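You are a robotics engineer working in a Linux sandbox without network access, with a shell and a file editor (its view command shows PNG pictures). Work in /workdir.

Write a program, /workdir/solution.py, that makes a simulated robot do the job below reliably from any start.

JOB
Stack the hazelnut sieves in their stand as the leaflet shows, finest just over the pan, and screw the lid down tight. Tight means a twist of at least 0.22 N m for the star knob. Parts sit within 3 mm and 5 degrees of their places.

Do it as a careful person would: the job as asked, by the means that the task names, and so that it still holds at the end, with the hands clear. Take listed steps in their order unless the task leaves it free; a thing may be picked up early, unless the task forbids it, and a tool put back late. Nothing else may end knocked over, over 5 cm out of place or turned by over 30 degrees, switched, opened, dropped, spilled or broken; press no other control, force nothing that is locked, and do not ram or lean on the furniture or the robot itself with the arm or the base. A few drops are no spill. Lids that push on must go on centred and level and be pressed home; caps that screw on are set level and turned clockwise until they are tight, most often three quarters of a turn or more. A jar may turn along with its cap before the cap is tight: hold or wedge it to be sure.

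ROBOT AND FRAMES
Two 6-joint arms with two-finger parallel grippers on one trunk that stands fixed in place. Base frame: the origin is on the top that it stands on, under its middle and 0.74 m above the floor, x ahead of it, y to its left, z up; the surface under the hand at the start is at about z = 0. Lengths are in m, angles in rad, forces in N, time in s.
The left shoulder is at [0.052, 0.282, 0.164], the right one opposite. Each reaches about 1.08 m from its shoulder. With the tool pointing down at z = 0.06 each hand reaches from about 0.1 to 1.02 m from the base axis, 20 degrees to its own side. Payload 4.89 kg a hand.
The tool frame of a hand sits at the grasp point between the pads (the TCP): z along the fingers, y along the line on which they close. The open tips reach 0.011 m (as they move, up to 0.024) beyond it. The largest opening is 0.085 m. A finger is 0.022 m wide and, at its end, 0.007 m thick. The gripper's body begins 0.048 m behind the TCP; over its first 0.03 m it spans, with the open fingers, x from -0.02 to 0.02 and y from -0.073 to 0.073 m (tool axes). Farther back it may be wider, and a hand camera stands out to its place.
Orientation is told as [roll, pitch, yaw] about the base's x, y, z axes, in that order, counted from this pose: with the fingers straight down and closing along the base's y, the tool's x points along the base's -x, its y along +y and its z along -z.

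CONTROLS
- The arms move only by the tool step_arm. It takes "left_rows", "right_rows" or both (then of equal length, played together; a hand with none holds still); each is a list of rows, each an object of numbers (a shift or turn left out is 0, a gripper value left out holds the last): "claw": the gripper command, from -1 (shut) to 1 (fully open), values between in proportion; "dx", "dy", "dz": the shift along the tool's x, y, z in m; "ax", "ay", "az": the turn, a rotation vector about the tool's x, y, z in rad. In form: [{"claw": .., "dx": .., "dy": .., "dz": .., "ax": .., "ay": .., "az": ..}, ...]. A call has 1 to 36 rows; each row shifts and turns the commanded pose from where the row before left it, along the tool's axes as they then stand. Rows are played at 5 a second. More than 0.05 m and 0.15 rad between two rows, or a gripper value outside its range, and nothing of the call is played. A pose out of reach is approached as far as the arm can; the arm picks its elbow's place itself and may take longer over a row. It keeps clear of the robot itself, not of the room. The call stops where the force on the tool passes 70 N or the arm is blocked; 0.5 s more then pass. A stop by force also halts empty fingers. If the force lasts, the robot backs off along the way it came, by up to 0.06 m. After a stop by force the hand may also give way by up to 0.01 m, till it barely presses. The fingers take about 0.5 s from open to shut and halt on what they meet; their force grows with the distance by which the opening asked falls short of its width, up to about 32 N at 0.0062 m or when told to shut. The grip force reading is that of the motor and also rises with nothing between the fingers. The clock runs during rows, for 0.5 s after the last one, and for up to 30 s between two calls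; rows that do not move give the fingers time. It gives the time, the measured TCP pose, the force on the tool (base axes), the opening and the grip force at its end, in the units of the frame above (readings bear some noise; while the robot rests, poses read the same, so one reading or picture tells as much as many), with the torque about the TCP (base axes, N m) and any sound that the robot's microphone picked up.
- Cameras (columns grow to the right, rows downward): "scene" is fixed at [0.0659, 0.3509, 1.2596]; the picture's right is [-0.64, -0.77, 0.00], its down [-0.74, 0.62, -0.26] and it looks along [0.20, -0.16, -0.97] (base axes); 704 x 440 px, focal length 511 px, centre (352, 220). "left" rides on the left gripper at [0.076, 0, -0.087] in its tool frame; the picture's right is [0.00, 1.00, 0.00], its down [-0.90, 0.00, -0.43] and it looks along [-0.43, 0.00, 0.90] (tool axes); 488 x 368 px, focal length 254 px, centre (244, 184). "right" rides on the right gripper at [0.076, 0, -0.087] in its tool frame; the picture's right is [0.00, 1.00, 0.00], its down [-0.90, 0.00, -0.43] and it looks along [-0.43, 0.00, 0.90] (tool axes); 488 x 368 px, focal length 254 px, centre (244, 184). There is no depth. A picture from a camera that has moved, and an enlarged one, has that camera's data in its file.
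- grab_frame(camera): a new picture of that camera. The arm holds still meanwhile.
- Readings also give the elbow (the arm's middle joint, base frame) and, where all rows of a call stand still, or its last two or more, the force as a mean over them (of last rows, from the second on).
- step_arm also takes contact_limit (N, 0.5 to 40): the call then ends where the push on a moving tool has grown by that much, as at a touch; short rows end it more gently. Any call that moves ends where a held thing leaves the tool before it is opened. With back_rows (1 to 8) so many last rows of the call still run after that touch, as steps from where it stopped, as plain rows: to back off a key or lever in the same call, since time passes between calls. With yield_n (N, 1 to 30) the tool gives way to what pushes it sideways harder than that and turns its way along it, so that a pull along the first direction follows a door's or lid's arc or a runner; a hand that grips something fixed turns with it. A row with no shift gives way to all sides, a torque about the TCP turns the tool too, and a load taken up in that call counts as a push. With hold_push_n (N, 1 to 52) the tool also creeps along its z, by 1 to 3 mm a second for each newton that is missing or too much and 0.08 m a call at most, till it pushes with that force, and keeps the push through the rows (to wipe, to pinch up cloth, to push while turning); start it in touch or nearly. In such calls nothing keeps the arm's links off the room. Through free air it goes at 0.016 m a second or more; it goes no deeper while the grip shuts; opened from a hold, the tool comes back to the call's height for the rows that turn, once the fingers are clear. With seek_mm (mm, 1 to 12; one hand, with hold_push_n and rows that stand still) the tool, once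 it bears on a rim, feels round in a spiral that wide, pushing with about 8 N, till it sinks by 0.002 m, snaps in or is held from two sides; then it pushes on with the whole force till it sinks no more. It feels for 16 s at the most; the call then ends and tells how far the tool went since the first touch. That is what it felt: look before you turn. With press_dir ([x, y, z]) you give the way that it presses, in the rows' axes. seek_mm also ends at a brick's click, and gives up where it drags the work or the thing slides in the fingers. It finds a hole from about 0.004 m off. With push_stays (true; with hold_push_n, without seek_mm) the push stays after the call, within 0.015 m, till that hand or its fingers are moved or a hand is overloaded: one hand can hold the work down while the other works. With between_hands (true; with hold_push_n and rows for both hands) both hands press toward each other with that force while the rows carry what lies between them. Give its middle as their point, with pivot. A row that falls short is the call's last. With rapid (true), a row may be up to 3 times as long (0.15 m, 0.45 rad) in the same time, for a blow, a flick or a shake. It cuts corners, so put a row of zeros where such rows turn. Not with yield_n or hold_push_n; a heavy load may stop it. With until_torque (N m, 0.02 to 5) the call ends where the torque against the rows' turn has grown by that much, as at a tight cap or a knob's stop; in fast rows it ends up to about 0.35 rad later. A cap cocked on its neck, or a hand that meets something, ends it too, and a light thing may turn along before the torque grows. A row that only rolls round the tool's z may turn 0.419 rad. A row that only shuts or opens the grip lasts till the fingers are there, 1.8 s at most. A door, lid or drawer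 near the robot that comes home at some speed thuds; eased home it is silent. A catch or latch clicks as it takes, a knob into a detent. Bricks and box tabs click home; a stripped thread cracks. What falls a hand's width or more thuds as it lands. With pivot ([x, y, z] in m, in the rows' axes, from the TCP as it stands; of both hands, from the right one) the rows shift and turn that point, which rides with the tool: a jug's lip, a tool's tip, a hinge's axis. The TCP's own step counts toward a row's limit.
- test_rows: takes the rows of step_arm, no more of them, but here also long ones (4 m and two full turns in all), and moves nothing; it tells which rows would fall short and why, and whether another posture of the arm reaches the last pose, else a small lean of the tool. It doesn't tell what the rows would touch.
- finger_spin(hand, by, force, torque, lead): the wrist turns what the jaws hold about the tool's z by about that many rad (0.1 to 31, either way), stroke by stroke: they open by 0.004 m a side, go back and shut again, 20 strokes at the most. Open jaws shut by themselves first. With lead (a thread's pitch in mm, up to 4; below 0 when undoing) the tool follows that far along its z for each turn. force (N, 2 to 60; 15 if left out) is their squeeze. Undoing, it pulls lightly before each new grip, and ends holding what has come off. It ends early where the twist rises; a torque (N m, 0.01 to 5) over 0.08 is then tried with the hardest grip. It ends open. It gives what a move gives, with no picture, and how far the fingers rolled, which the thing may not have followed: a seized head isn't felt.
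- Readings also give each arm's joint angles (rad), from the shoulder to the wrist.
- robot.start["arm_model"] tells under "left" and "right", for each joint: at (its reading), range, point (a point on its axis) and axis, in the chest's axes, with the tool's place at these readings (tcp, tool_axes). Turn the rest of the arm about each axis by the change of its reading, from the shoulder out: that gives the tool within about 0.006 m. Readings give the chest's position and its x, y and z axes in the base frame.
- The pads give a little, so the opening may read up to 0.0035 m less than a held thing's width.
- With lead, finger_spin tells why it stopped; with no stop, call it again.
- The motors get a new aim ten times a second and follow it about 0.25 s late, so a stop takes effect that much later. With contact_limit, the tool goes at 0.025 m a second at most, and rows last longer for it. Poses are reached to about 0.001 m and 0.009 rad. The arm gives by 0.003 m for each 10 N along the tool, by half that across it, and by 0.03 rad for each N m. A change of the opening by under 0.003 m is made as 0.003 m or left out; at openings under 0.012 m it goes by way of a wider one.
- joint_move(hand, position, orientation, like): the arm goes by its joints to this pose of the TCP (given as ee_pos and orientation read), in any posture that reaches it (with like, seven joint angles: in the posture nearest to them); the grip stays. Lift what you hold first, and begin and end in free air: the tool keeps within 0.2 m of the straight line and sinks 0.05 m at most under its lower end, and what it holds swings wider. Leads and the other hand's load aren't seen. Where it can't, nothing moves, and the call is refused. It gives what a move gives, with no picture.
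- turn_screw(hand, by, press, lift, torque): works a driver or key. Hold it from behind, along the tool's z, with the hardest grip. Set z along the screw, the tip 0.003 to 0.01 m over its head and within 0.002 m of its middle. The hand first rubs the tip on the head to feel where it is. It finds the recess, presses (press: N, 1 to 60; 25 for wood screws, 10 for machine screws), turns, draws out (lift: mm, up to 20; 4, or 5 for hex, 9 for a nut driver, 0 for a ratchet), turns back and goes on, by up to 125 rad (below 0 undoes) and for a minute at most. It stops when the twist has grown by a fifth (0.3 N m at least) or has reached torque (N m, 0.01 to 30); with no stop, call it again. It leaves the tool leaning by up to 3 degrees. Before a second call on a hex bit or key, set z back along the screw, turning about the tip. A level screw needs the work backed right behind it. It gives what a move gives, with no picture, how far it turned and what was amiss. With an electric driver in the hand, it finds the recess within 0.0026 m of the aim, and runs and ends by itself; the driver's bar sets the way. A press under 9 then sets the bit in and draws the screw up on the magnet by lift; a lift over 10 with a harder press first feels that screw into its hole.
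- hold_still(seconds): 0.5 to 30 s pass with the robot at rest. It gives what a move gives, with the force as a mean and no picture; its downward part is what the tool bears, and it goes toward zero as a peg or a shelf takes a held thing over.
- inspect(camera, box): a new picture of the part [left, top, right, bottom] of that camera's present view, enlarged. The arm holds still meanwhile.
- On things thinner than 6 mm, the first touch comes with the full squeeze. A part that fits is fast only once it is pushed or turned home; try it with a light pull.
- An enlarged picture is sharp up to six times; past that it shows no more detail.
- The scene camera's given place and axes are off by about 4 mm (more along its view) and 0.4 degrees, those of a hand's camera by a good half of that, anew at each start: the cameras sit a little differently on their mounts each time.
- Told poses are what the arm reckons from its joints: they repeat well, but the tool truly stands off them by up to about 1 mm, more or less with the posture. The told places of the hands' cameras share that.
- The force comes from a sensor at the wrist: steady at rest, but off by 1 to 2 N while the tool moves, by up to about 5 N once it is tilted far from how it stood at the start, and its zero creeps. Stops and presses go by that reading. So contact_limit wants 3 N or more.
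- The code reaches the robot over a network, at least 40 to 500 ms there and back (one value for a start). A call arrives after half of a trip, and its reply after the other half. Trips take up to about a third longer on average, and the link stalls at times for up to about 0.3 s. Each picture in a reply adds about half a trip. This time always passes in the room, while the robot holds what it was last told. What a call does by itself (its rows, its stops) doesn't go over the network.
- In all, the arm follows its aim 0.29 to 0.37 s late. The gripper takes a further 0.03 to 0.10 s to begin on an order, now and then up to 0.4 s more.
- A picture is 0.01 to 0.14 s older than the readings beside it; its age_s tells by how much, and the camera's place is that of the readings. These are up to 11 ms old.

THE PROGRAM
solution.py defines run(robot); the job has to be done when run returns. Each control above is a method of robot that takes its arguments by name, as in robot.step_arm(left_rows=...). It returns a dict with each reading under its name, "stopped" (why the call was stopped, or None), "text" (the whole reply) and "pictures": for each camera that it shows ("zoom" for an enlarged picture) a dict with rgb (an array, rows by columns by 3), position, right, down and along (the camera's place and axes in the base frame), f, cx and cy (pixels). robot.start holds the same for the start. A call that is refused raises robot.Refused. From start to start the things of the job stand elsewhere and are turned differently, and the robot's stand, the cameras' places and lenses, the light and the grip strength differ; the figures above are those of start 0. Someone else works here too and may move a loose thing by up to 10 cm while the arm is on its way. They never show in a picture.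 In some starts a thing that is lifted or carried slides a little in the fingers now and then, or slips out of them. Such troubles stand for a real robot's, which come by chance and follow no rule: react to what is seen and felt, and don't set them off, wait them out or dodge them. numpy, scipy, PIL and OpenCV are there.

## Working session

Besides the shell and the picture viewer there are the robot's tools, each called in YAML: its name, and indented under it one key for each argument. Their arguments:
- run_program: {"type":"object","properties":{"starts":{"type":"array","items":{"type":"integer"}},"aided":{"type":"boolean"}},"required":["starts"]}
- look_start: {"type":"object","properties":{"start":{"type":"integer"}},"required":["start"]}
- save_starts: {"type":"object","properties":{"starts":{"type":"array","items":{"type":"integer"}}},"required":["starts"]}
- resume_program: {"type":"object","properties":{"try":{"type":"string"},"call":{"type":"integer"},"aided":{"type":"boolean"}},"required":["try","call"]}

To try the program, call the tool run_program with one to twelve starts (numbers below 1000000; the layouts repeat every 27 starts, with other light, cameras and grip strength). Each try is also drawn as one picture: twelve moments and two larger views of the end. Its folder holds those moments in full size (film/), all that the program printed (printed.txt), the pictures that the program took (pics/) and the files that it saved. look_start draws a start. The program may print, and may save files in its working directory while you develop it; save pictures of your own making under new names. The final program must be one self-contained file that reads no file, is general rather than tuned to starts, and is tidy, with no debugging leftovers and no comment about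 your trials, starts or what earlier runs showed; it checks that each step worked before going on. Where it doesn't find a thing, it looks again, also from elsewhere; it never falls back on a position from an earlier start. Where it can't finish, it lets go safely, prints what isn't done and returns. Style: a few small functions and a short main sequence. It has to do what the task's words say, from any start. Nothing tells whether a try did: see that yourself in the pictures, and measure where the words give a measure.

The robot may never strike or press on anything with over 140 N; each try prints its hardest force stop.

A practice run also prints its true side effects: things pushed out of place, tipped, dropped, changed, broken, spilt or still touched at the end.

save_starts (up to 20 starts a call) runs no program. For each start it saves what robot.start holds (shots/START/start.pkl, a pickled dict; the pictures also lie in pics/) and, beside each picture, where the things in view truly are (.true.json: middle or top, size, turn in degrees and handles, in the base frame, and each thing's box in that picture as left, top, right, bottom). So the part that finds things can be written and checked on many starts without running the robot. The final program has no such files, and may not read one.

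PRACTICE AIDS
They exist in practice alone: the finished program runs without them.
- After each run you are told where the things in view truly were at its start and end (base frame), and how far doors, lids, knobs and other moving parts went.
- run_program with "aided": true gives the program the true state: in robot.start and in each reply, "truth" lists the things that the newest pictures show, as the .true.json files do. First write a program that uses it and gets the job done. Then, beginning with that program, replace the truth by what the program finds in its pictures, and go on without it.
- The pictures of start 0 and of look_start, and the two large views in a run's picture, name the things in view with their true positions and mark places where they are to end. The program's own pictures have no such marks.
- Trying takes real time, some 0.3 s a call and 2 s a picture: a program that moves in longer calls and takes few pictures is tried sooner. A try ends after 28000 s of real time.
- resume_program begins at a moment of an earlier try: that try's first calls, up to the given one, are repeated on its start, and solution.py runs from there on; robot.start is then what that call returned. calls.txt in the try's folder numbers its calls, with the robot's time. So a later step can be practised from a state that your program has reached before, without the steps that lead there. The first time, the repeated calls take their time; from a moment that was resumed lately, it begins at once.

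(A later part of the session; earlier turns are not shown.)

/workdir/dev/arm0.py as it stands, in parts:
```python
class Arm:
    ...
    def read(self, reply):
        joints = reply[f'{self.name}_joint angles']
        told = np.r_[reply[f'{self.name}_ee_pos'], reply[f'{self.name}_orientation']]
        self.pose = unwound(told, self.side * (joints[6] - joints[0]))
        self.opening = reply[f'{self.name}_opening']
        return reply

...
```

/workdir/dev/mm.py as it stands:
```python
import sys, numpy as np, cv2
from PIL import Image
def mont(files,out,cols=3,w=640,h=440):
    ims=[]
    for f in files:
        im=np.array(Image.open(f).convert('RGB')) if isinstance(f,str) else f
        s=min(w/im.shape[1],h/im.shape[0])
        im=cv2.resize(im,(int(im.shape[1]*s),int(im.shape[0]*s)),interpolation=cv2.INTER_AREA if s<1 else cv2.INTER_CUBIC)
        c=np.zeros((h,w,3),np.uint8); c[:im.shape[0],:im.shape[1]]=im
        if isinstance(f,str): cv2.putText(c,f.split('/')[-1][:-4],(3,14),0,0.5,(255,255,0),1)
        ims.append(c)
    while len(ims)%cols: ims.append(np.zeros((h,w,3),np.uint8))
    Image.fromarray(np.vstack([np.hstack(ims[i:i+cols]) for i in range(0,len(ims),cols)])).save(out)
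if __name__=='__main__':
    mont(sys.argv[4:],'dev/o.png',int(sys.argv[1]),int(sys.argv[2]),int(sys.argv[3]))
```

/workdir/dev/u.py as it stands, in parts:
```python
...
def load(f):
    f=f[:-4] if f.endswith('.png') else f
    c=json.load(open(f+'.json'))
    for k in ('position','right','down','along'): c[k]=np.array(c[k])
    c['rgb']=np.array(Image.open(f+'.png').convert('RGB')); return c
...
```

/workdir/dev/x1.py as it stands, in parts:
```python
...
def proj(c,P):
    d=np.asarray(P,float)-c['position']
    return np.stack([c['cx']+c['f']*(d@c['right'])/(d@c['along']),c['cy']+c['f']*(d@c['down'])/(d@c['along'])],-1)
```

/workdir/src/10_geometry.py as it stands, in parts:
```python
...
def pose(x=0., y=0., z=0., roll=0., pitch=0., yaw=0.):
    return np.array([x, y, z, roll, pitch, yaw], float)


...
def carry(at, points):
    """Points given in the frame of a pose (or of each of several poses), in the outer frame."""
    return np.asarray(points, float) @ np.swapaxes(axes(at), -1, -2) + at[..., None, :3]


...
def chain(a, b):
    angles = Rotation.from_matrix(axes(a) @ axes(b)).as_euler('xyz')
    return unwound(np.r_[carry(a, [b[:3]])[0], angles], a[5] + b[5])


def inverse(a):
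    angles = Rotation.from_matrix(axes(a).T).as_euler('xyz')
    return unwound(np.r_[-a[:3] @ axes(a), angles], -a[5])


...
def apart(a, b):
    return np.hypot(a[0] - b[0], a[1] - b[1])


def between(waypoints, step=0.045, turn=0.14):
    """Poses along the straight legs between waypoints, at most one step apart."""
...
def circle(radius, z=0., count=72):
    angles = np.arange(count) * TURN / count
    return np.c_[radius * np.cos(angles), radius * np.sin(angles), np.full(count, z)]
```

View /workdir/dev/o.png

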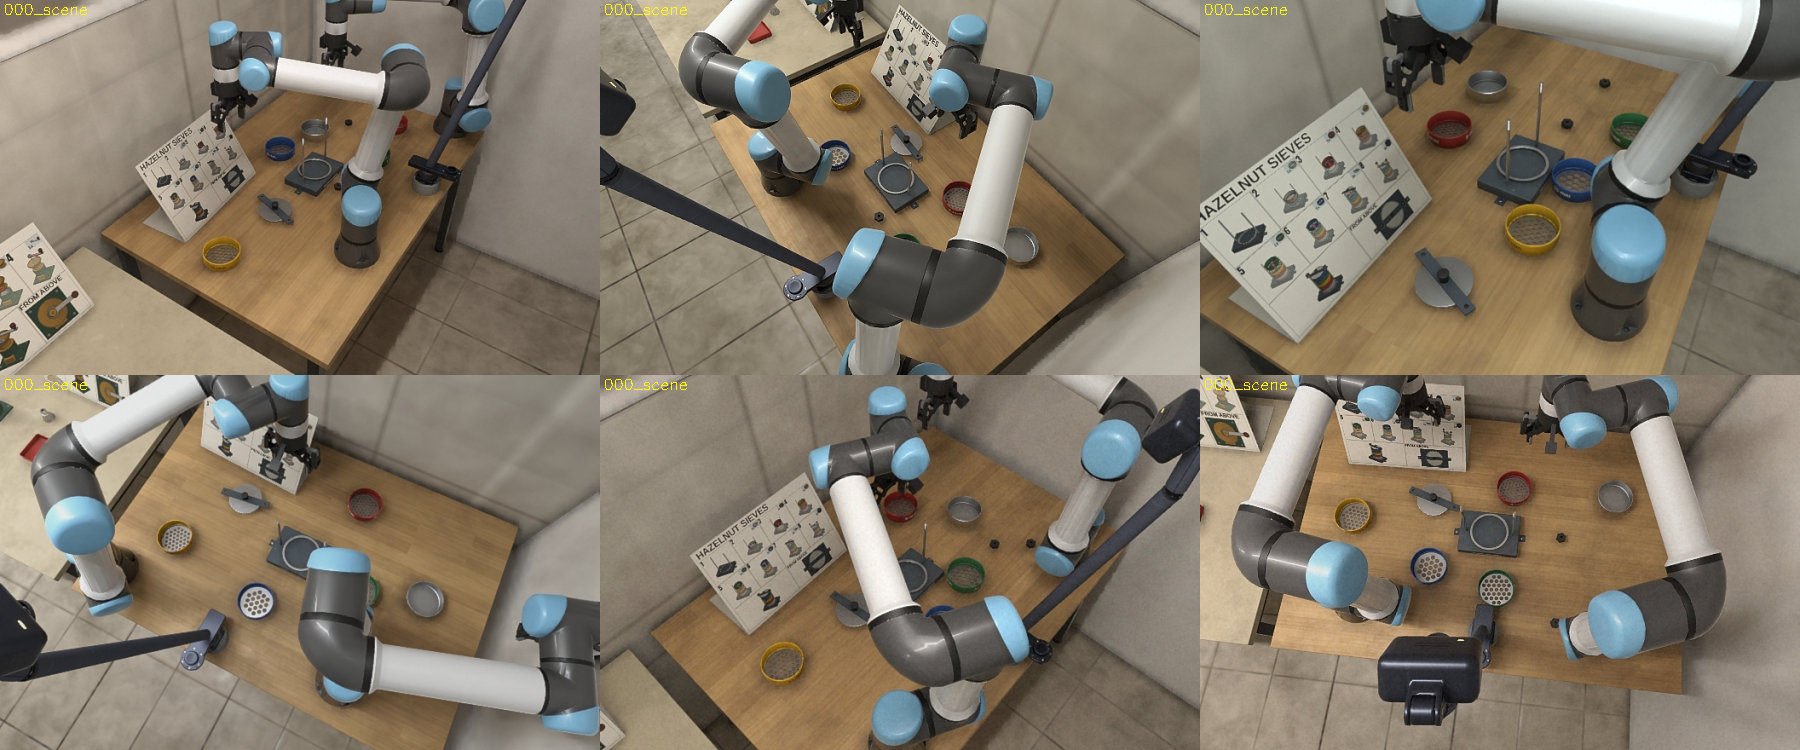

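```bash
cd /workdir; P=runs/018_start30/pics; Q=runs/018_start31/pics; python3 dev/mm.py 3 488 368 $P/002_left.png $P/005_right.png $P/012_right.png $Q/002_left.png $Q/005_right.png $Q/007_left.png
```

```text
Traceback (most recent call last):
  File "/workdir/dev/mm.py", line 15, in <module>
    mont(sys.argv[4:],'dev/o.png',int(sys.argv[1]),int(sys.argv[2]),int(sys.argv[3]))
    ~~~~^^^^^^^^^^^^^^^^^^^^^^^^^^^^^^^^^^^^^^^^^^^^^^^^^^^^^^^^^^^^^^^^^^^^^^^^^^^^^
  File "/workdir/dev/mm.py", line 6, in mont
    im=np.array(Image.open(f).convert('RGB')) if isinstance(f,str) else f
                ~~~~~~~~~~^^^
FileNotFoundError: [Errno 2] No such file or directory: 'runs/018_start31/pics/005_right.png'
```

View /workdir/dev/o.png

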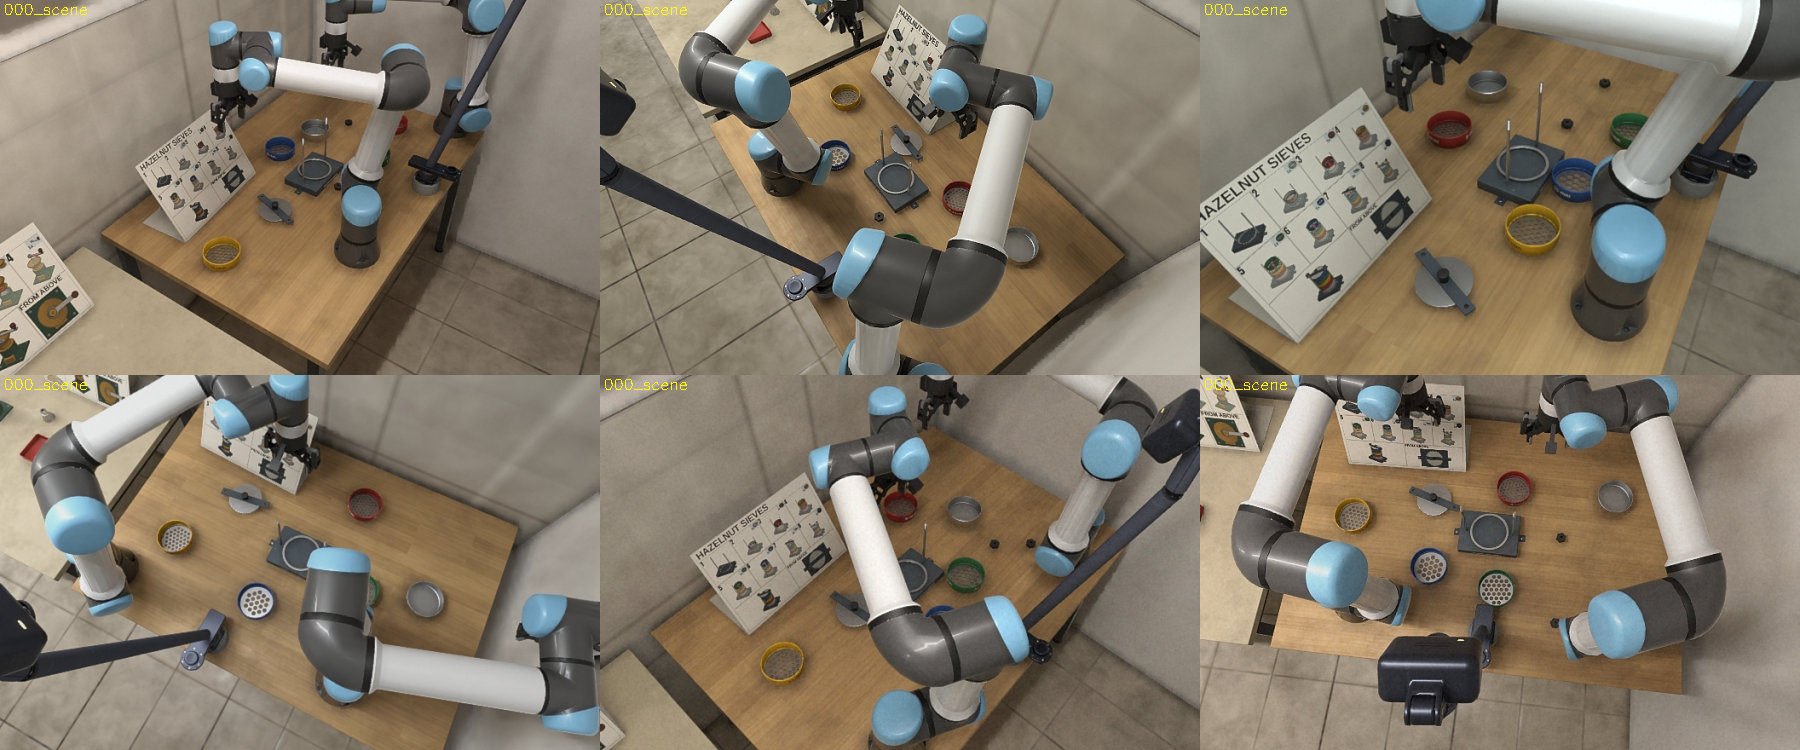

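```bash
cd /workdir; g(){ ls runs/$1/pics/*.png | grep -v /000_ | sed -n "$2"; }; python3 dev/mm.py 3 488 368 $(g 018_start30 '1p;2p;5p') $(g 018_start31 '1p;2p;3p') && echo ok; cat runs/018_start31/calls.txt | cut -c1-150
```

```text
ok
1 1.9 s step_arm
2 2.1 s grab_frame
3 4.8 s step_arm
4 5.0 s grab_frame
5 7.2 s step_arm
6 7.4 s grab_frame
7 9.3 s step_arm
8 9.5 s grab_frame
9 11.7 s step_arm
10 11.9 s grab_frame
11 13.7 s step_arm
12 13.9 s grab_frame
```

View /workdir/dev/o.png

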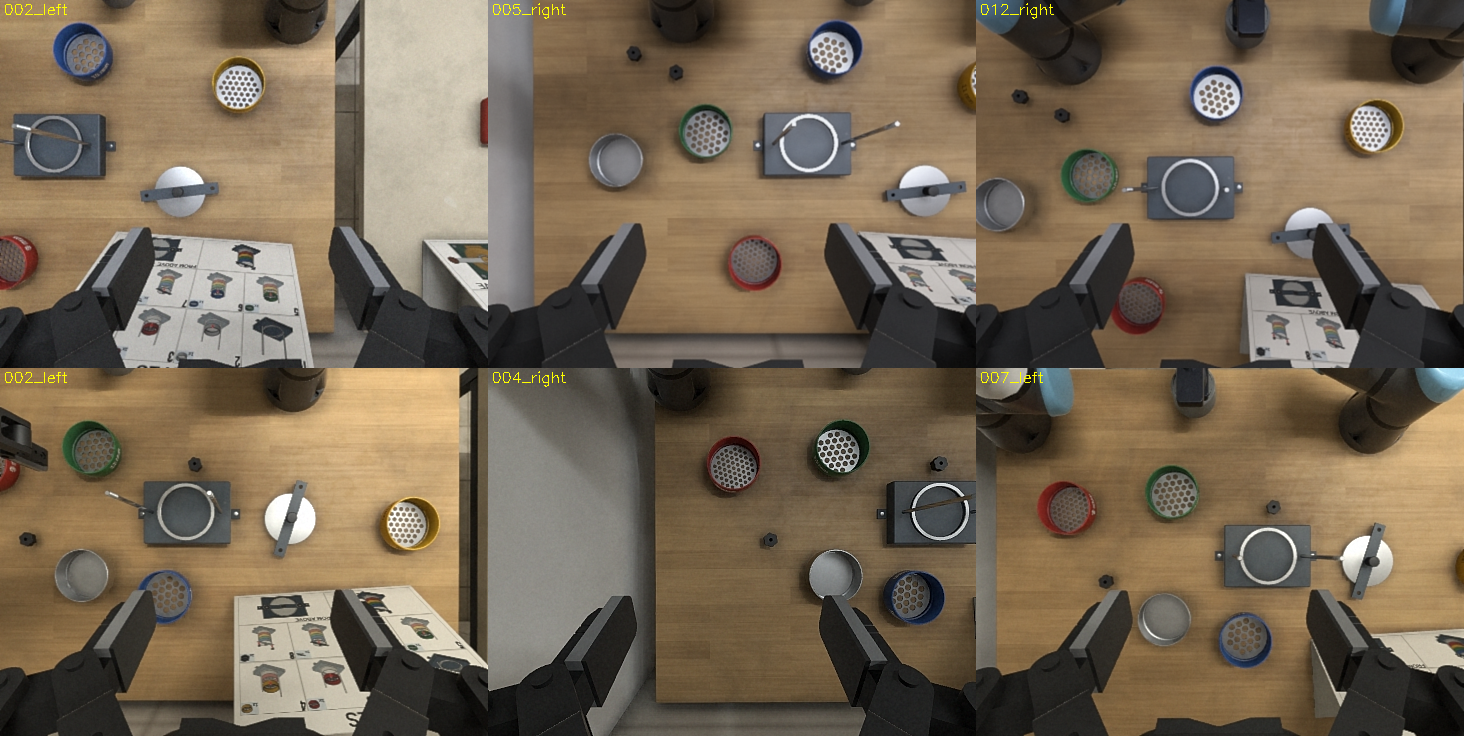

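```bash
cd /workdir; cat > dev/col.py <<'E'
import glob,json,re,sys,numpy as np,cv2
sys.path.insert(0,'dev');from u import *
L=json.load(open('dev/layouts.json'))
fs=[f for f in sorted(glob.glob('runs/018_*/pics/*.png')+glob.glob('shots/*/pics/*.png')) if 'scene' not in f]
S={};B=[]
a=np.linspace(0,6.283,40)
for f in fs:
    s=int(re.search(r'(?:start|shots/)(\d+)',f).group(1))%27
    c=load(f); lg=np.log(c['rgb'].astype(float)+8)
    F=np.dstack([lg[...,0]-lg[...,1],lg[...,1]-lg[...,2],lg[...,1]])
    m=(F[...,0]>.1)&(F[...,1]>.18)&(F[...,1]<.8)&(F[...,2]>3.9)
    b=np.median(F[m],0);B.append(b)
    F=F-b
    def add(k,P):
        uv=proj(c,P)
        if (uv<2).any() or (uv[:,0]>486).any() or (uv[:,1]>220).any(): return
        S.setdefault(k,[]).append(np.median(F[uv[:,1].astype(int),uv[:,0].astype(int)],0))
    for t in L[str(s)]:
        x,y,_=t['centre'];n=t['name'];ring=lambda r,z:np.c_[x+r*np.cos(a),y+r*np.sin(a),z+0*a]
        if n.endswith('sieve') or 'pan' in n: add(n,ring(.0585,.032));add(n+' floor',ring(.02,.005))
        if 'knob' in n: add(n,ring(.009,.02));add('bench',ring(.04,0))
        if 'lid' in n:
            add(n,ring(.04,.012));w=np.radians(t['yaw']);l=np.r_[-.07:-.02:9j,.02:.07:9j];add('bar',np.c_[x+l*np.cos(w),y+l*np.sin(w),.016+0*l])
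np.set_printoptions(precision=2,suppress=True)
print('bench abs',*np.percentile(B,[0,5,50,95,100],axis=0).T)
for k,v in sorted(S.items()): print(k.ljust(20),len(v),*np.percentile(v,[0,5,50,95,100],axis=0).T)
E
python3 dev/col.py
```

```text
bench abs [0.12 0.17 0.22 0.28 0.3 ] [0.27 0.28 0.35 0.41 0.44] [4.43 4.58 4.79 4.99 5.15]
bar                  87 [-0.28 -0.27 -0.26 -0.24 -0.23] [-0.4  -0.39 -0.37 -0.35 -0.34] [-0.62 -0.49 -0.32 -0.18 -0.03]
bench                122 [-0.04 -0.03  0.    0.02  0.03] [-0.1  -0.06  0.    0.03  0.07] [-0.43 -0.23  0.02  0.14  0.17]
blue sieve           45 [-0.49 -0.44 -0.31 -0.19 -0.1 ] [-0.76 -0.73 -0.59 -0.39 -0.31] [-1.11 -1.1  -0.78  0.01  0.12]
blue sieve floor     50 [-0.19 -0.18 -0.12 -0.05 -0.04] [-0.32 -0.31 -0.24 -0.15 -0.14] [-0.59 -0.45 -0.05  0.41  0.56]
green sieve          46 [-0.65 -0.62 -0.47 -0.36 -0.21] [-0.07 -0.03  0.11  0.17  0.19] [-0.87 -0.82 -0.45 -0.21 -0.08]
green sieve floor    55 [-0.48 -0.2  -0.14 -0.1  -0.09] [-0.46 -0.32 -0.25 -0.16 -0.12] [-0.36 -0.31 -0.06  0.49  0.54]
red sieve            71 [0.23 0.43 0.61 0.81 0.85] [-0.19 -0.18 -0.14 -0.08 -0.07] [-1.41 -1.25 -0.93 -0.63 -0.25]
red sieve floor      97 [-0.2  -0.16 -0.08 -0.01  0.04] [-0.34 -0.3  -0.23 -0.19 -0.17] [-0.57 -0.52 -0.3   0.25  0.45]
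sieve lid            92 [-0.25 -0.21 -0.2  -0.17 -0.16] [-0.37 -0.35 -0.32 -0.3  -0.28] [-0.23 -0.12  0.17  0.48  0.72]
sieve pan            58 [-0.19 -0.19 -0.16 -0.14 -0.13] [-0.34 -0.31 -0.28 -0.25 -0.23] [-0.34 -0.29 -0.12  0.17  0.53]
sieve pan floor      79 [-0.22 -0.21 -0.19 -0.18 -0.16] [-0.36 -0.35 -0.31 -0.29 -0.28] [-0.16 -0.06  0.09  0.43  0.65]
star knob            152 [-0.21 -0.21 -0.18 -0.14 -0.01] [-0.35 -0.34 -0.31 -0.28 -0.04] [-1.19 -0.98 -0.79 -0.29 -0.08]
yellow sieve         43 [-0.03 -0.01  0.07  0.12  0.13] [0.05 0.09 0.5  0.96 0.99] [-0.59 -0.48 -0.19  0.19  0.37]
yellow sieve floor   61 [-0.22 -0.21 -0.17 -0.13 -0.11] [-0.36 -0.34 -0.3  -0.25 -0.21] [0.01 0.07 0.47 0.69 0.8 ]
```

```bash
cd /workdir; P=runs/008_start1/pics; python3 dev/mm.py 3 610 460 $P/011_right.png $P/031_right.png $P/038_right.png $P/112_left.png $P/121_left.png $(ls runs/012_start1/pics/*right.png runs/013_start1/pics/*right.png | grep -v /000 | sed -n '3p') && echo ok; ls runs/01[1-5]_start1/pics/*.png | tr '\n' ' ' | sed 's/runs\///g; s/_start1\/pics//g; s/.png//g'
```

```text
ok
011/000_left 011/000_right 011/000_scene 011/005_right 011/012_right 011/015_right 011/021_right 011/025_right 011/032_right 011/035_right 011/041_right 011/047_left 011/053_left 011/057_left 011/063_left 011/069_right 011/075_right 011/079_right 011/085_right 011/090_left 011/096_left 011/100_left 011/106_left 011/112_left 011/114_left 011/116_left 011/120_scene 011/123_left 011/124_zoom 012/125_zoom 012/128_left 012/129_zoom 012/130_zoom 012/133_left 012/134_zoom 012/135_zoom 012/137_left 012/138_zoom 012/139_zoom 012/149_left 012/151_scene 012/152_zoom 012/153_zoom 012/154_zoom 012/157_left 012/158_scene 012/159_zoom 012/160_zoom 012/161_zoom 013/163_zoom 013/170_right 013/172_right 013/174_right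 013/179_right 013/180_zoom 013/181_scene 013/182_zoom 013/185_right 013/186_zoom 013/187_scene 013/188_zoom 014/190_zoom 014/193_zoom 014/194_right 014/197_zoom 014/198_right 014/201_zoom 014/202_right 014/205_zoom 014/206_right 014/208_zoom 014/209_right 015/191_zoom 015/193_zoom 015/196_zoom 015/197_right 015/198_zoom 015/201_zoom 015/202_right 015/203_zoom 015/209_right 015/216_right 015/222_right 015/227_right 015/228_zoom 015/229_zoom 015/231_zoom 015/233_zoom 015/236_zoom 015/238_zoom 015/239_right 015/240_zoom 015/242_zoom 015/243_right 015/244_zoom ls: cannot access 'runs/012_start1/pics/*right.png': No such file or directory
```

View /workdir/dev/o.png

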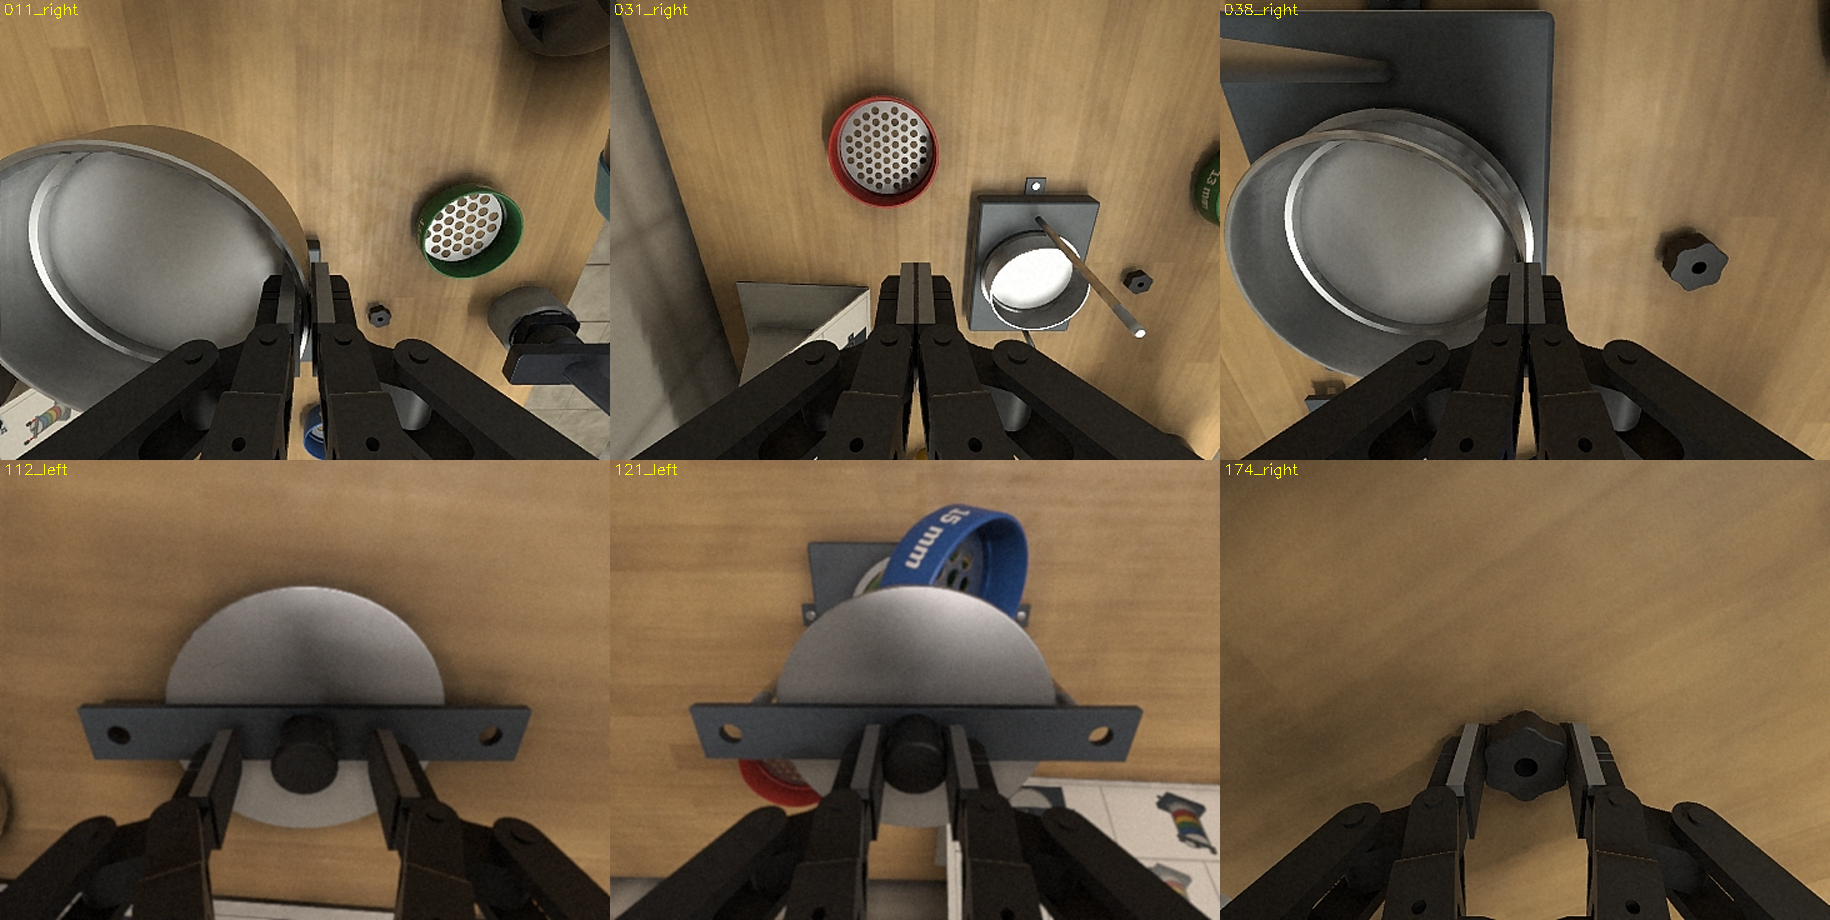

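```bash
cd /workdir; cat > src/30_vision.py <<'E'
# ---------------------------------------------------------------- seeing

CELL = 0.004
GRID = np.stack(np.meshgrid(np.arange(-0.08, 0.95, CELL), np.arange(-0.95, 1.05, CELL),
                            indexing='ij'), -1)


def above(value, limit, width=0.1):
    return np.clip(0.5 + (value - limit) / width, 0, 1)


def colour_layers(rgb):
    """How much each pixel looks like each material, judged against the wood of the bench."""
    red, green, blue = np.log(cv2.GaussianBlur(rgb, (0, 0), 0.6) + 8).transpose(2, 0, 1)
    warm, sallow = red - green, green - blue
    wood = (warm > 0.1) & (warm < 0.4) & (sallow > 0.18) & (sallow < 0.6) & (green > 3.9)
    if wood.any():
        warm, sallow, green = (v - np.median(v[wood]) for v in (warm, sallow, green))
    layers = {'red': above(warm, 0.22),
              'yellow': above(sallow, 0.22) * above(warm, -0.15),
              'green': above(-warm, 0.3) * above(sallow, -0.2),
              'blue': above(-sallow, 0.5) * above(-warm, 0.3)}
    plain = 1 - np.max(list(layers.values()), 0)
    wooden = above(warm + sallow, -0.26)
    return dict(layers, bench=plain * wooden, grey=plain * (1 - wooden), plain=plain, light=green)


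def edge_layers(rgb):
    """The structure tensor (xx, 2xy, yy) of the picture at twice its size."""
    large = cv2.resize(cv2.GaussianBlur(rgb, (0, 0), 0.7), None, fx=2, fy=2,
                       interpolation=cv2.INTER_CUBIC)
    level = cv2.GaussianBlur(large.mean(2), (0, 0), 16)[..., None] + 20
    dy, dx = np.gradient(large, axis=(0, 1)) / level
    return np.dstack([(dx * dx).sum(2), 2 * (dx * dy).sum(2), (dy * dy).sum(2)])


class Picture:
    """A picture of a hand's camera. `mount` is how far that camera sits off its told place."""

    def __init__(self, shot, hand, opening, mount):
        rgb = shot['rgb'].astype(np.float32)
        self.hand, self.mount = hand, mount
        self.place = np.array(shot['position'])
        self.axes = np.array([shot['right'], shot['down'], shot['along']]).T
        self.focus, self.middle = shot['f'], np.array([shot['cx'], shot['cy']]) - 0.5
        self.colours, self.edges = colour_layers(rgb), edge_layers(rgb)
        self.free = np.ones(rgb.shape[:2], np.float32)
        jaw = opening / 2
        finger = (-0.013, 0.013), (jaw - 0.001, jaw + 0.017), (-0.025 + jaw / 4, 0.04)
        link = (-0.02, 0.02), (jaw, jaw + 0.062), (0.022, 0.05)
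        palm = (-0.035, 0.02), (0., 0.05), (0.058, 0.06)
        for box, side in itertools.product((finger, link, palm), (1, -1)):
            corners = self.pixels(carry(hand, np.array(list(itertools.product(*box))) * (1, side, 1)))
            cv2.fillConvexPoly(self.free, cv2.convexHull(corners.round().astype(np.int32)), 0)

    def pixels(self, points, mount=None):
        seen = carry(self.mount if mount is None else mount, (points - self.place) @ self.axes)
        spots = self.middle + self.focus * seen[..., :2] / np.maximum(seen[..., 2:], 1e-3)
        return spots.astype(np.float32)

    def from_above(self, colour, z):
        """A colour layer laid out on GRID at height z, and where the picture shows that plane."""
        spots = self.pixels(np.dstack([GRID, np.full(GRID.shape[:2], z)]))
        return [cv2.remap(layer, spots, None, cv2.INTER_LINEAR)
                for layer in (self.colours[colour], self.free)]


def marks(name, yaw):
    """What a part looks like from above: areas, each with the colour that it should have."""
    span = np.arange(-31, 32) * CELL
    u, v = np.meshgrid(span, span, indexing='ij')
    x, y = abs(u * np.cos(yaw) + v * np.sin(yaw)), abs(v * np.cos(yaw) - u * np.sin(yaw))
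    r = np.hypot(u, v)

    def band(inner, outer):
        return (r >= inner) & (r < outer)

    if name == 'knob':
        return [('grey', band(0, 0.014)), ('bench', band(0.025, 0.034))]
    if name == 'pan':
        return [('grey', band(0, 0.04)), ('grey', band(0.05, 0.058)), ('bench', band(0.066, 0.076))]
    if name == 'lid':
        return [('grey', band(0, 0.056)), ('grey', (x < 0.01) & (y > 0.066) & (y < 0.088)),
                ('bench', band(0.067, 0.078) & (x > 0.024))]
    if name == 'stand':
        edge = np.maximum(x - 0.07, y - 0.098)
        return [('grey', edge < -0.02), ('grey', (edge > -0.014) & (edge < -0.003)),
                ('bench', (edge > 0.006) & (edge < 0.022))]
    return [(name, band(0.052, 0.062)), ('plain', band(0, 0.025))]


def likeness(picture, name, yaw):
    """For each cell of GRID: how well the part, standing there, fits the picture's colours."""
    shares = []
    for colour, area in marks(name, yaw):
        layer, seen = picture.from_above(colour, MARK_HEIGHT[name])
        kernel = (area / area.sum()).astype(np.float32)
        found, shown = (cv2.filter2D(a, -1, kernel, borderType=cv2.BORDER_CONSTANT)
                        for a in (layer * seen, seen))
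        shares.append(found / np.maximum(shown, 0.85))
    return np.min(shares, 0)


def sightings(picture, name):
    """Where the picture seems to show that part standing on the bench, as (likeness, pose)."""
    yaws = np.arange(18) * np.pi / 18 if name in ('lid', 'stand') else [0.]
    maps = np.array([likeness(picture, name, yaw) for yaw in yaws])
    best = maps.max(0)
    found = []
    while best.max() > 0.4:
        cell = np.unravel_index(best.argmax(), best.shape)
        found.append((best[cell], pose(*GRID[cell], yaw=yaws[maps[:, cell[0], cell[1]].argmax()])))
        best[np.linalg.norm(GRID - GRID[cell], axis=2) < (0.03 if name == 'knob' else 0.09)] = 0
    return found


E
cat > src/20_parts.py <<'E'
# ---------------------------------------------------------------- the parts
RINGS = ('pan', 'red', 'yellow', 'green', 'blue')
MARK_HEIGHT = dict(dict.fromkeys(RINGS, 0.036), lid=0.014, knob=0.014, stand=0.028)


E
cat > dev/lib.py <<'E'
import glob,json,re,sys,time,os,numpy as np,cv2
sys.path.insert(0,'dev');from u import load,save
from mm import mont
for f in ('00_head','10_geometry','20_parts','30_vision'): exec(open(f'src/{f}.py').read())
LAY=json.load(open('dev/layouts.json'))
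np.set_printoptions(precision=4,suppress=True,linewidth=170)
CAM=np.array([[0,1,0],[.9035,0,.4286],[.4286,0,-.9035]]).T
def pic(f,opening=.085,mount=None):
    c=load(f); M=np.array([c['right'],c['down'],c['along']]).T
    R=Rotation.from_matrix(M@CAM.T); p=c['position']-R.apply([-.0763,0,.087])
    P=Picture(c,np.r_[p,R.as_euler('xyz')],opening,pose() if mount is None else mount); P.rgb=c['rgb']; P.file=f; return P
def startof(f): return int(re.search(r'(?:start|shots/)(\d+)',f).group(1))
def truth(s,name):
    k={'pan':'sieve pan','lid':'sieve lid','knob':'star knob'}.get(name,name+' sieve')
    return [t for t in LAY[str(s%27)] if t['name']==k]
def handpics(d): return [f for f in sorted(glob.glob(d+'/pics/*.png')) if re.search('left|right',f)]
E
cat > dev/t1.py <<'E'
exec(open('dev/lib.py').read())
ims=[]
for f,o in (('runs/008_start1/pics/011_right.png',.004),('runs/008_start1/pics/121_left.png',.025),(handpics('runs/018_start30')[3],.085)):
    P=pic(f,o); im=P.rgb.copy(); im[P.free==0]=im[P.free==0]//2+(0,90,0); ims.append(im)
    C=P.colours; ims.append((np.dstack([C['red']+C['yellow']+.4*C['bench'],C['green']+C['yellow']+.25*C['bench'],C['blue']])*255+C['grey'][...,None]*200).clip(0,255).astype('u1'))
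mont(ims[::2]+ims[1::2],'dev/o.png',3,488,368)
t0=time.time()
for name in RINGS+('lid','knob','stand'):
    good=[];bad=[];err=[]
    for d in sorted(glob.glob('runs/018_*')):
        s=startof(d);T=truth(s,name);S=[(a,p,f) for f in handpics(d)[2:] for a,p in sightings(pic(f),name)]
        if name=='stand':
            a,p,f=max(S,key=lambda x:x[0]);T=[{'centre':p}];print(s,p[[0,1,5]].round(2),end=' ')
        for t in T:
            m=[(a,apart(p,t['centre'])) for a,p,f in S if apart(p,t['centre'])<.025]
            good.append(max(m)[0] if m else 0); err+=[e for a,e in m if a>.7]
        bad+=[(round(float(a),2),s,p[:2].round(2).tolist()) for a,p,f in S if all(apart(p,t['centre'])>.025 for t in T)]
    print(name,'best per thing',np.sort(good)[:5].round(2),'err',np.percentile(err,[50,100]),'false',sorted(bad)[::-1][:4])
print(time.time()-t0)
E
python3 dev/t1.py
```

```text
pan best per thing [1. 1. 1. 1. 1.] err [0.0028 0.0081] false [(0.92, 28, [0.46, 0.18]), (0.91, 35, [0.5, 0.17]), (0.9, 35, [0.51, 0.17]), (0.9, 35, [0.5, 0.16])]
red best per thing [0.89 0.91 0.92 0.93 0.93] err [0.005  0.0136] false []
yellow best per thing [0.74 0.77 0.8  0.84 0.85] err [0.0087 0.0171] false []
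green best per thing [0.83 0.85 0.85 0.85 0.87] err [0.004  0.0162] false []
blue best per thing [0.47 0.57 0.6  0.62 0.64] err [0.0054 0.0072] false []
lid best per thing [0.91 0.92 0.94 0.97 0.98] err [0.0036 0.0151] false [(0.74, 31, [0.08, -0.43]), (0.74, 28, [0.38, -0.23]), (0.73, 28, [0.38, -0.23]), (0.72, 28, [0.4, -0.23])]
knob best per thing [0.87 0.91 0.91 0.94 0.94] err [0.0028 0.0144] false [(0.85, 32, [0.05, 0.41]), (0.85, 28, [0.47, 0.12]), (0.83, 37, [0.05, 0.41]), (0.82, 35, [0.51, 0.11])]
27 [0.38 0.07 0.  ] 28 [ 0.38 -0.03  0.  ] 29 [ 0.33 -0.02  0.  ] 30 [ 0.38 -0.13  0.  ] 31 [0.38 0.17 0.  ] 32 [0.38 0.12 0.  ] 33 [0.38 0.03 0.  ] 34 [ 0.38 -0.03  0.  ] 35 [ 0.38 -0.03  0.  ] 36 [0.38 0.02 0.  ] 37 [0.32 0.07 0.  ] 38 [ 0.38 -0.03  0.  ] stand best per thing [0.93 0.94 0.95 0.95 0.95] err [0.004  0.0215] false [(0.78, 37, [0.64, 0.23]), (0.7, 33, [0.4, 0.15]), (0.7, 33, [0.39, 0.15]), (0.69, 33, [0.39, 0.15])]
275.2228252887726
```

View /workdir/dev/o.png

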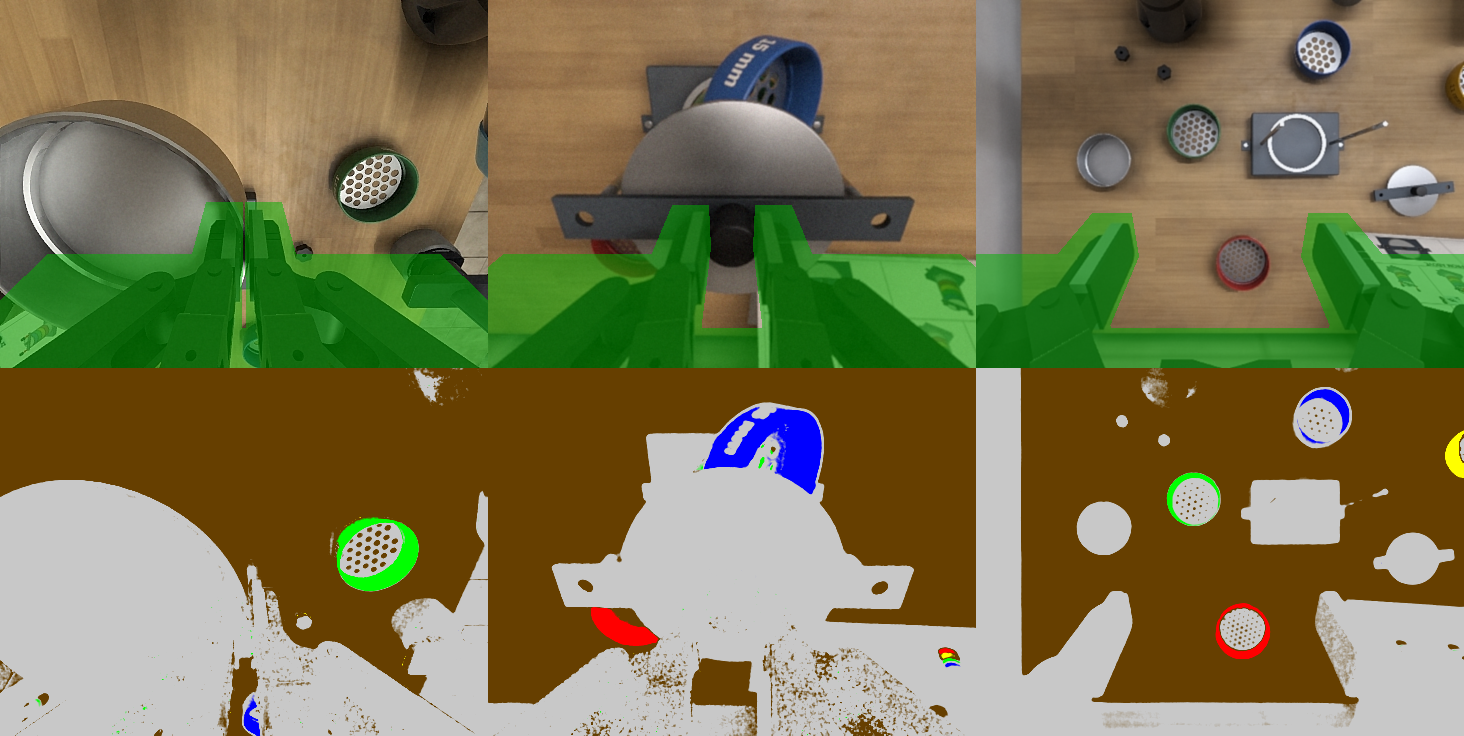

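```bash
cd /workdir; cat > src/00_head.py <<'E'
"""Stacks the hazelnut sieves in their stand and screws the lid down with the two star knobs."""
import itertools

import cv2
import numpy as np
from scipy.optimize import differential_evolution, least_squares
from scipy.spatial.transform import Rotation

TURN = 2 * np.pi


class Trouble(Exception):
    """A step that did not work out."""


E
cat >> src/10_geometry.py <<'E'


def rectangle(half_x, half_y, z):
    corners = [pose(a * half_x, b * half_y, z) for a, b in ((1, 1), (-1, 1), (-1, -1), (1, -1), (1, 1))]
    return between(corners, step=0.005)[:-1, :3]


E
cat > src/20_parts.py <<'E'
# ---------------------------------------------------------------- the parts

RINGS = ('pan', 'red', 'yellow', 'green', 'blue')    # the leaflet's order, from the bottom up
LOOSE = RINGS[1:] + ('lid', 'pan', 'knob')           # from the easiest to tell to the hardest
PLATE_TOP, NESTING, ROD_OFFSET, ROD_TOP = 0.030, 0.032, 0.078, 0.224
LID_SEAT = PLATE_TOP + len(RINGS) * NESTING
KNOB_SEAT = LID_SEAT + 0.016
THREAD_PITCH = 0.00125
TIGHT = 0.35                                         # N m; the job asks for at least 0.22


class Shape:
    """A kind of part: its bulk, its sharp edges and where the pads take it."""

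    def __init__(self, discs, height, loops, symmetry, grip=(0., 0.), width=0., opening=0.):
        self.discs, self.height, self.symmetry = np.array(discs), height, symmetry
        self.grip, self.width, self.opening = grip, width, opening
        self.edges = np.concatenate([np.stack([loop, np.roll(loop, 1, 0)], 1) for loop in loops])
        middles, runs = self.edges.mean(1), self.edges[:, 1] - self.edges[:, 0]
        self.edges = np.r_[middles, middles + 0.1 * runs]


def star(z):
    lobes = 0.0155 + 0.0015 * np.cos(np.arange(48) * 6 * TURN / 48)
    return circle(1., count=48) * lobes[:, None] + (0, 0, z)


RING = Shape([(0, 0, 0.0605)], 0.04, [circle(0.0605, 0.04), circle(0.0575, 0.04)],
             symmetry=0, grip=(0.0585, 0.023), width=0.004, opening=0.03)
LID = Shape([(0, 0, 0.0605), (0, 0.075, 0.02), (0, -0.075, 0.02)], 0.038,
            [circle(0.0605, 0.011), rectangle(0.013, 0.092, 0.016)]
            + [circle(0.005, 0.016, 16) + (0, y, 0) for y in (ROD_OFFSET, -ROD_OFFSET)],
            symmetry=2, grip=(0., 0.031), width=0.025, opening=0.05)
KNOB = Shape([(0, 0, 0.017)], 0.02, [star(0.02), circle(0.0044, 0.02, 32)],
             symmetry=6, grip=(0., 0.015), width=0.033, opening=0.055)
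STAND = Shape([(x, y, 0.036) for x in (-0.042, 0, 0.042) for y in (-0.07, -0.024, 0.024, 0.07)]
              + [(0, -0.105, 0.018), (0, 0.105, 0.018)], 0.038,
              [circle(0.057, 0.038), circle(0.0645, 0.038), rectangle(0.07, 0.098, PLATE_TOP)],
              symmetry=2)
SHAPES = dict(dict.fromkeys(RINGS, RING), lid=LID, knob=KNOB, stand=STAND)


E
python3 - <<'E'
s=open('src/30_vision.py').read()
s=s.replace("""'blue': above(-sallow, 0.5) * above(-warm, 0.3)}""","""'blue': above(-sallow, 0.45, 0.06) * above(-warm, 0.22)}""")
a=s.index("    def from_above"); 
s=s[:a]+'''    def from_above(self, z):
        """The colour layers laid out on GRID at height z, and where the picture shows that plane."""
        spots = self.pixels(np.dstack([GRID, np.full(GRID.shape[:2], z)]))
        seen = cv2.remap(self.free, spots, None, cv2.INTER_LINEAR)
        return {colour: seen * cv2.remap(layer, spots, None, cv2.INTER_LINEAR)
                for colour, layer in self.colours.items()}, seen

    def on_edges(self, outlines):
        """For outlines in the room: how sharp an edge lies under each piece, and which are in view."""
        spots, ahead = np.split(self.pixels(outlines), 2, axis=1)
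        tx, ty = (ahead - spots).transpose(2, 0, 1)
        xx, xy, yy = cv2.remap(self.edges, 2 * spots + 0.5, None, cv2.INTER_LINEAR).transpose(2, 0, 1)
        step = np.sqrt(abs(xx * ty * ty - xy * tx * ty + yy * tx * tx) / (tx * tx + ty * ty + 1e-9))
        seen = cv2.remap(self.free, spots, None, cv2.INTER_LINEAR)
        return seen * step / (step + 0.05), seen


def marks(name, yaw):
    """What a part looks like from above: areas, each with the colour that it should have."""
    u, v = np.mgrid[-36:37, -36:37] * CELL
    x, y = abs(u * np.cos(yaw) + v * np.sin(yaw)), abs(v * np.cos(yaw) - u * np.sin(yaw))
    r = np.hypot(u, v)

    def band(inner, outer):
        return (r >= inner) & (r < outer)

    if name == 'knob':
        return [('grey', band(0, 0.014)), ('bench', band(0.025, 0.034))]
    if name == 'pan':
        return [('grey', band(0, 0.04)), ('grey', band(0.05, 0.058)), ('bench', band(0.066, 0.076))]
    if name == 'lid':
        return [('grey', band(0, 0.056)), ('grey', (x < 0.01) & (y > 0.066) & (y < 0.088)),
                ('bench', band(0.067, 0.078) & (x > 0.024))]
    if name == 'stand':
        edge = np.maximum(x - 0.07, y - 0.098)
        return [('grey', edge < -0.02), ('grey', (edge > -0.014) & (edge < -0.003)),
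                ('bench', (edge > 0.006) & (edge < 0.022))]
    return [(name, band(0.052, 0.062)), ('plain', band(0, 0.025))]


def likeness(layers, seen, areas):
    """For each cell of GRID: the least share of its colour that any of the areas has there."""
    shares = []
    for colour, area in areas:
        kernel = (area / area.sum()).astype(np.float32)
        found, shown = (cv2.filter2D(layer, -1, kernel, borderType=cv2.BORDER_CONSTANT)
                        for layer in (layers[colour], seen))
        shares.append(found / np.maximum(shown, 0.85))
    return np.min(shares, 0)


def sightings(picture, name):
    """Where the picture seems to show that part standing on the bench, as (likeness, pose)."""
    layers, seen = picture.from_above({'lid': 0.014, 'knob': 0.014, 'stand': 0.028}.get(name, 0.036))
    yaws = np.arange(-6, 6) * np.pi / 12 if SHAPES[name].symmetry == 2 else [0.]
    maps = np.array([likeness(layers, seen, marks(name, yaw)) for yaw in yaws])
    best, found = maps.max(0), []
    while best.max() > (0.45 if name in RINGS[1:] else 0.7):
        cell = np.unravel_index(best.argmax(), best.shape)
        found.append((best[cell], pose(*GRID[cell], yaw=yaws[maps[:, cell[0], cell[1]].argmax()])))
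        best[np.linalg.norm(GRID - GRID[cell], axis=2) < 1.5 * SHAPES[name].discs[0, 2]] = 0
    return found


def fit(picture, name, guess, play, pivot=None):
    """The pose near the guess at which the part's edges lie best on those of the picture, and how
    well they do (0 to 1). `play` is how far it may be shifted and turned about the pivot."""
    pivot = guess if pivot is None else pivot
    local = chain(inverse(pivot), guess)
    edges, free = carry(local, SHAPES[name].edges), play > 0

    def changes(values):
        full = np.zeros((values.shape[1], 6))
        full[:, free] = values.T * play[free]
        return full

    def misfit(values):
        sharpness, _ = picture.on_edges(carry(pivot, carry(changes(values), edges)))
        return 0.005 * (values ** 2).sum(0) - sharpness.mean(1)

    best = differential_evolution(misfit, [(-1, 1)] * free.sum(), strategy='rand1bin', popsize=20,
                                  mutation=(0.3, 0.8), recombination=0.9, maxiter=200, tol=0.001,
                                  polish=False, vectorized=True, updating='deferred', seed=1)
    found = chain(chain(pivot, changes(best.x[:, None])[0]), local)
    sharpness, seen = picture.on_edges(carry(found, SHAPES[name].edges)[None])
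    return found, sharpness.sum() / max(seen.sum(), 0.4 * seen.size)


def calibrate(pictures, stands):
    """The camera's mount and the stand's pose that explain where each picture shows the stand."""
    points = STAND.edges[::8]
    spots = [picture.pixels(carry(stand, points)) for picture, stand in zip(pictures, stands)]

    def misfit(values):
        stand = carry(pose(*values[6:8], yaw=values[8]), points)
        errors = [picture.pixels(stand, values[:6]) - seen for picture, seen in zip(pictures, spots)]
        return np.r_[np.ravel(errors), values[:3] / 0.002, values[3:6] / 0.004]

    values = least_squares(misfit, np.r_[np.zeros(6), stands[0][[0, 1, 5]]], diff_step=None,
                           jac='3-point').x
    return values[:6], pose(*values[6:8], yaw=values[8])


E
'''
s=s.replace("\nE\n","\n")
s=s.replace("        return spots.astype(np.float32)\n","        return spots\n")
s=s.replace("self.pixels(np.dstack([GRID, np.full(GRID.shape[:2], z)]))","self.pixels(np.dstack([GRID, np.full(GRID.shape[:2], z)])).astype(np.float32)")
s=s.replace("np.split(self.pixels(outlines), 2, axis=1)","np.split(self.pixels(outlines).astype(np.float32), 2, axis=1)")
s=s.replace(", diff_step=None,\n                           jac='3-point').x",").x")
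s=s.replace("plain=plain, light=green)","plain=plain)").replace("warm, sallow, green = (v - np.median(v[wood]) for v in (warm, sallow, green))","warm, sallow = warm - np.median(warm[wood]), sallow - np.median(sallow[wood])")
s=s.replace("link = (-0.02, 0.02), (jaw, jaw + 0.062), (0.022, 0.05)","link = (-0.02, 0.02), (jaw, jaw + 0.04), (0.024, 0.05)")
s=s.replace("palm = (-0.035, 0.02), (0., 0.05), (0.058, 0.06)","palm = (-0.03, 0.02), (0., 0.08), (0.058, 0.06)")
open('src/30_vision.py','w').write(s)
E
tail -5 src/30_vision.py
```

```text
  File "<stdin>", line 4
    s=s[:a]+'''    def from_above(self, z):
            ^
SyntaxError: unterminated triple-quoted string literal (detected at line 106)
bash: unexpected EOF while looking for matching `''
```

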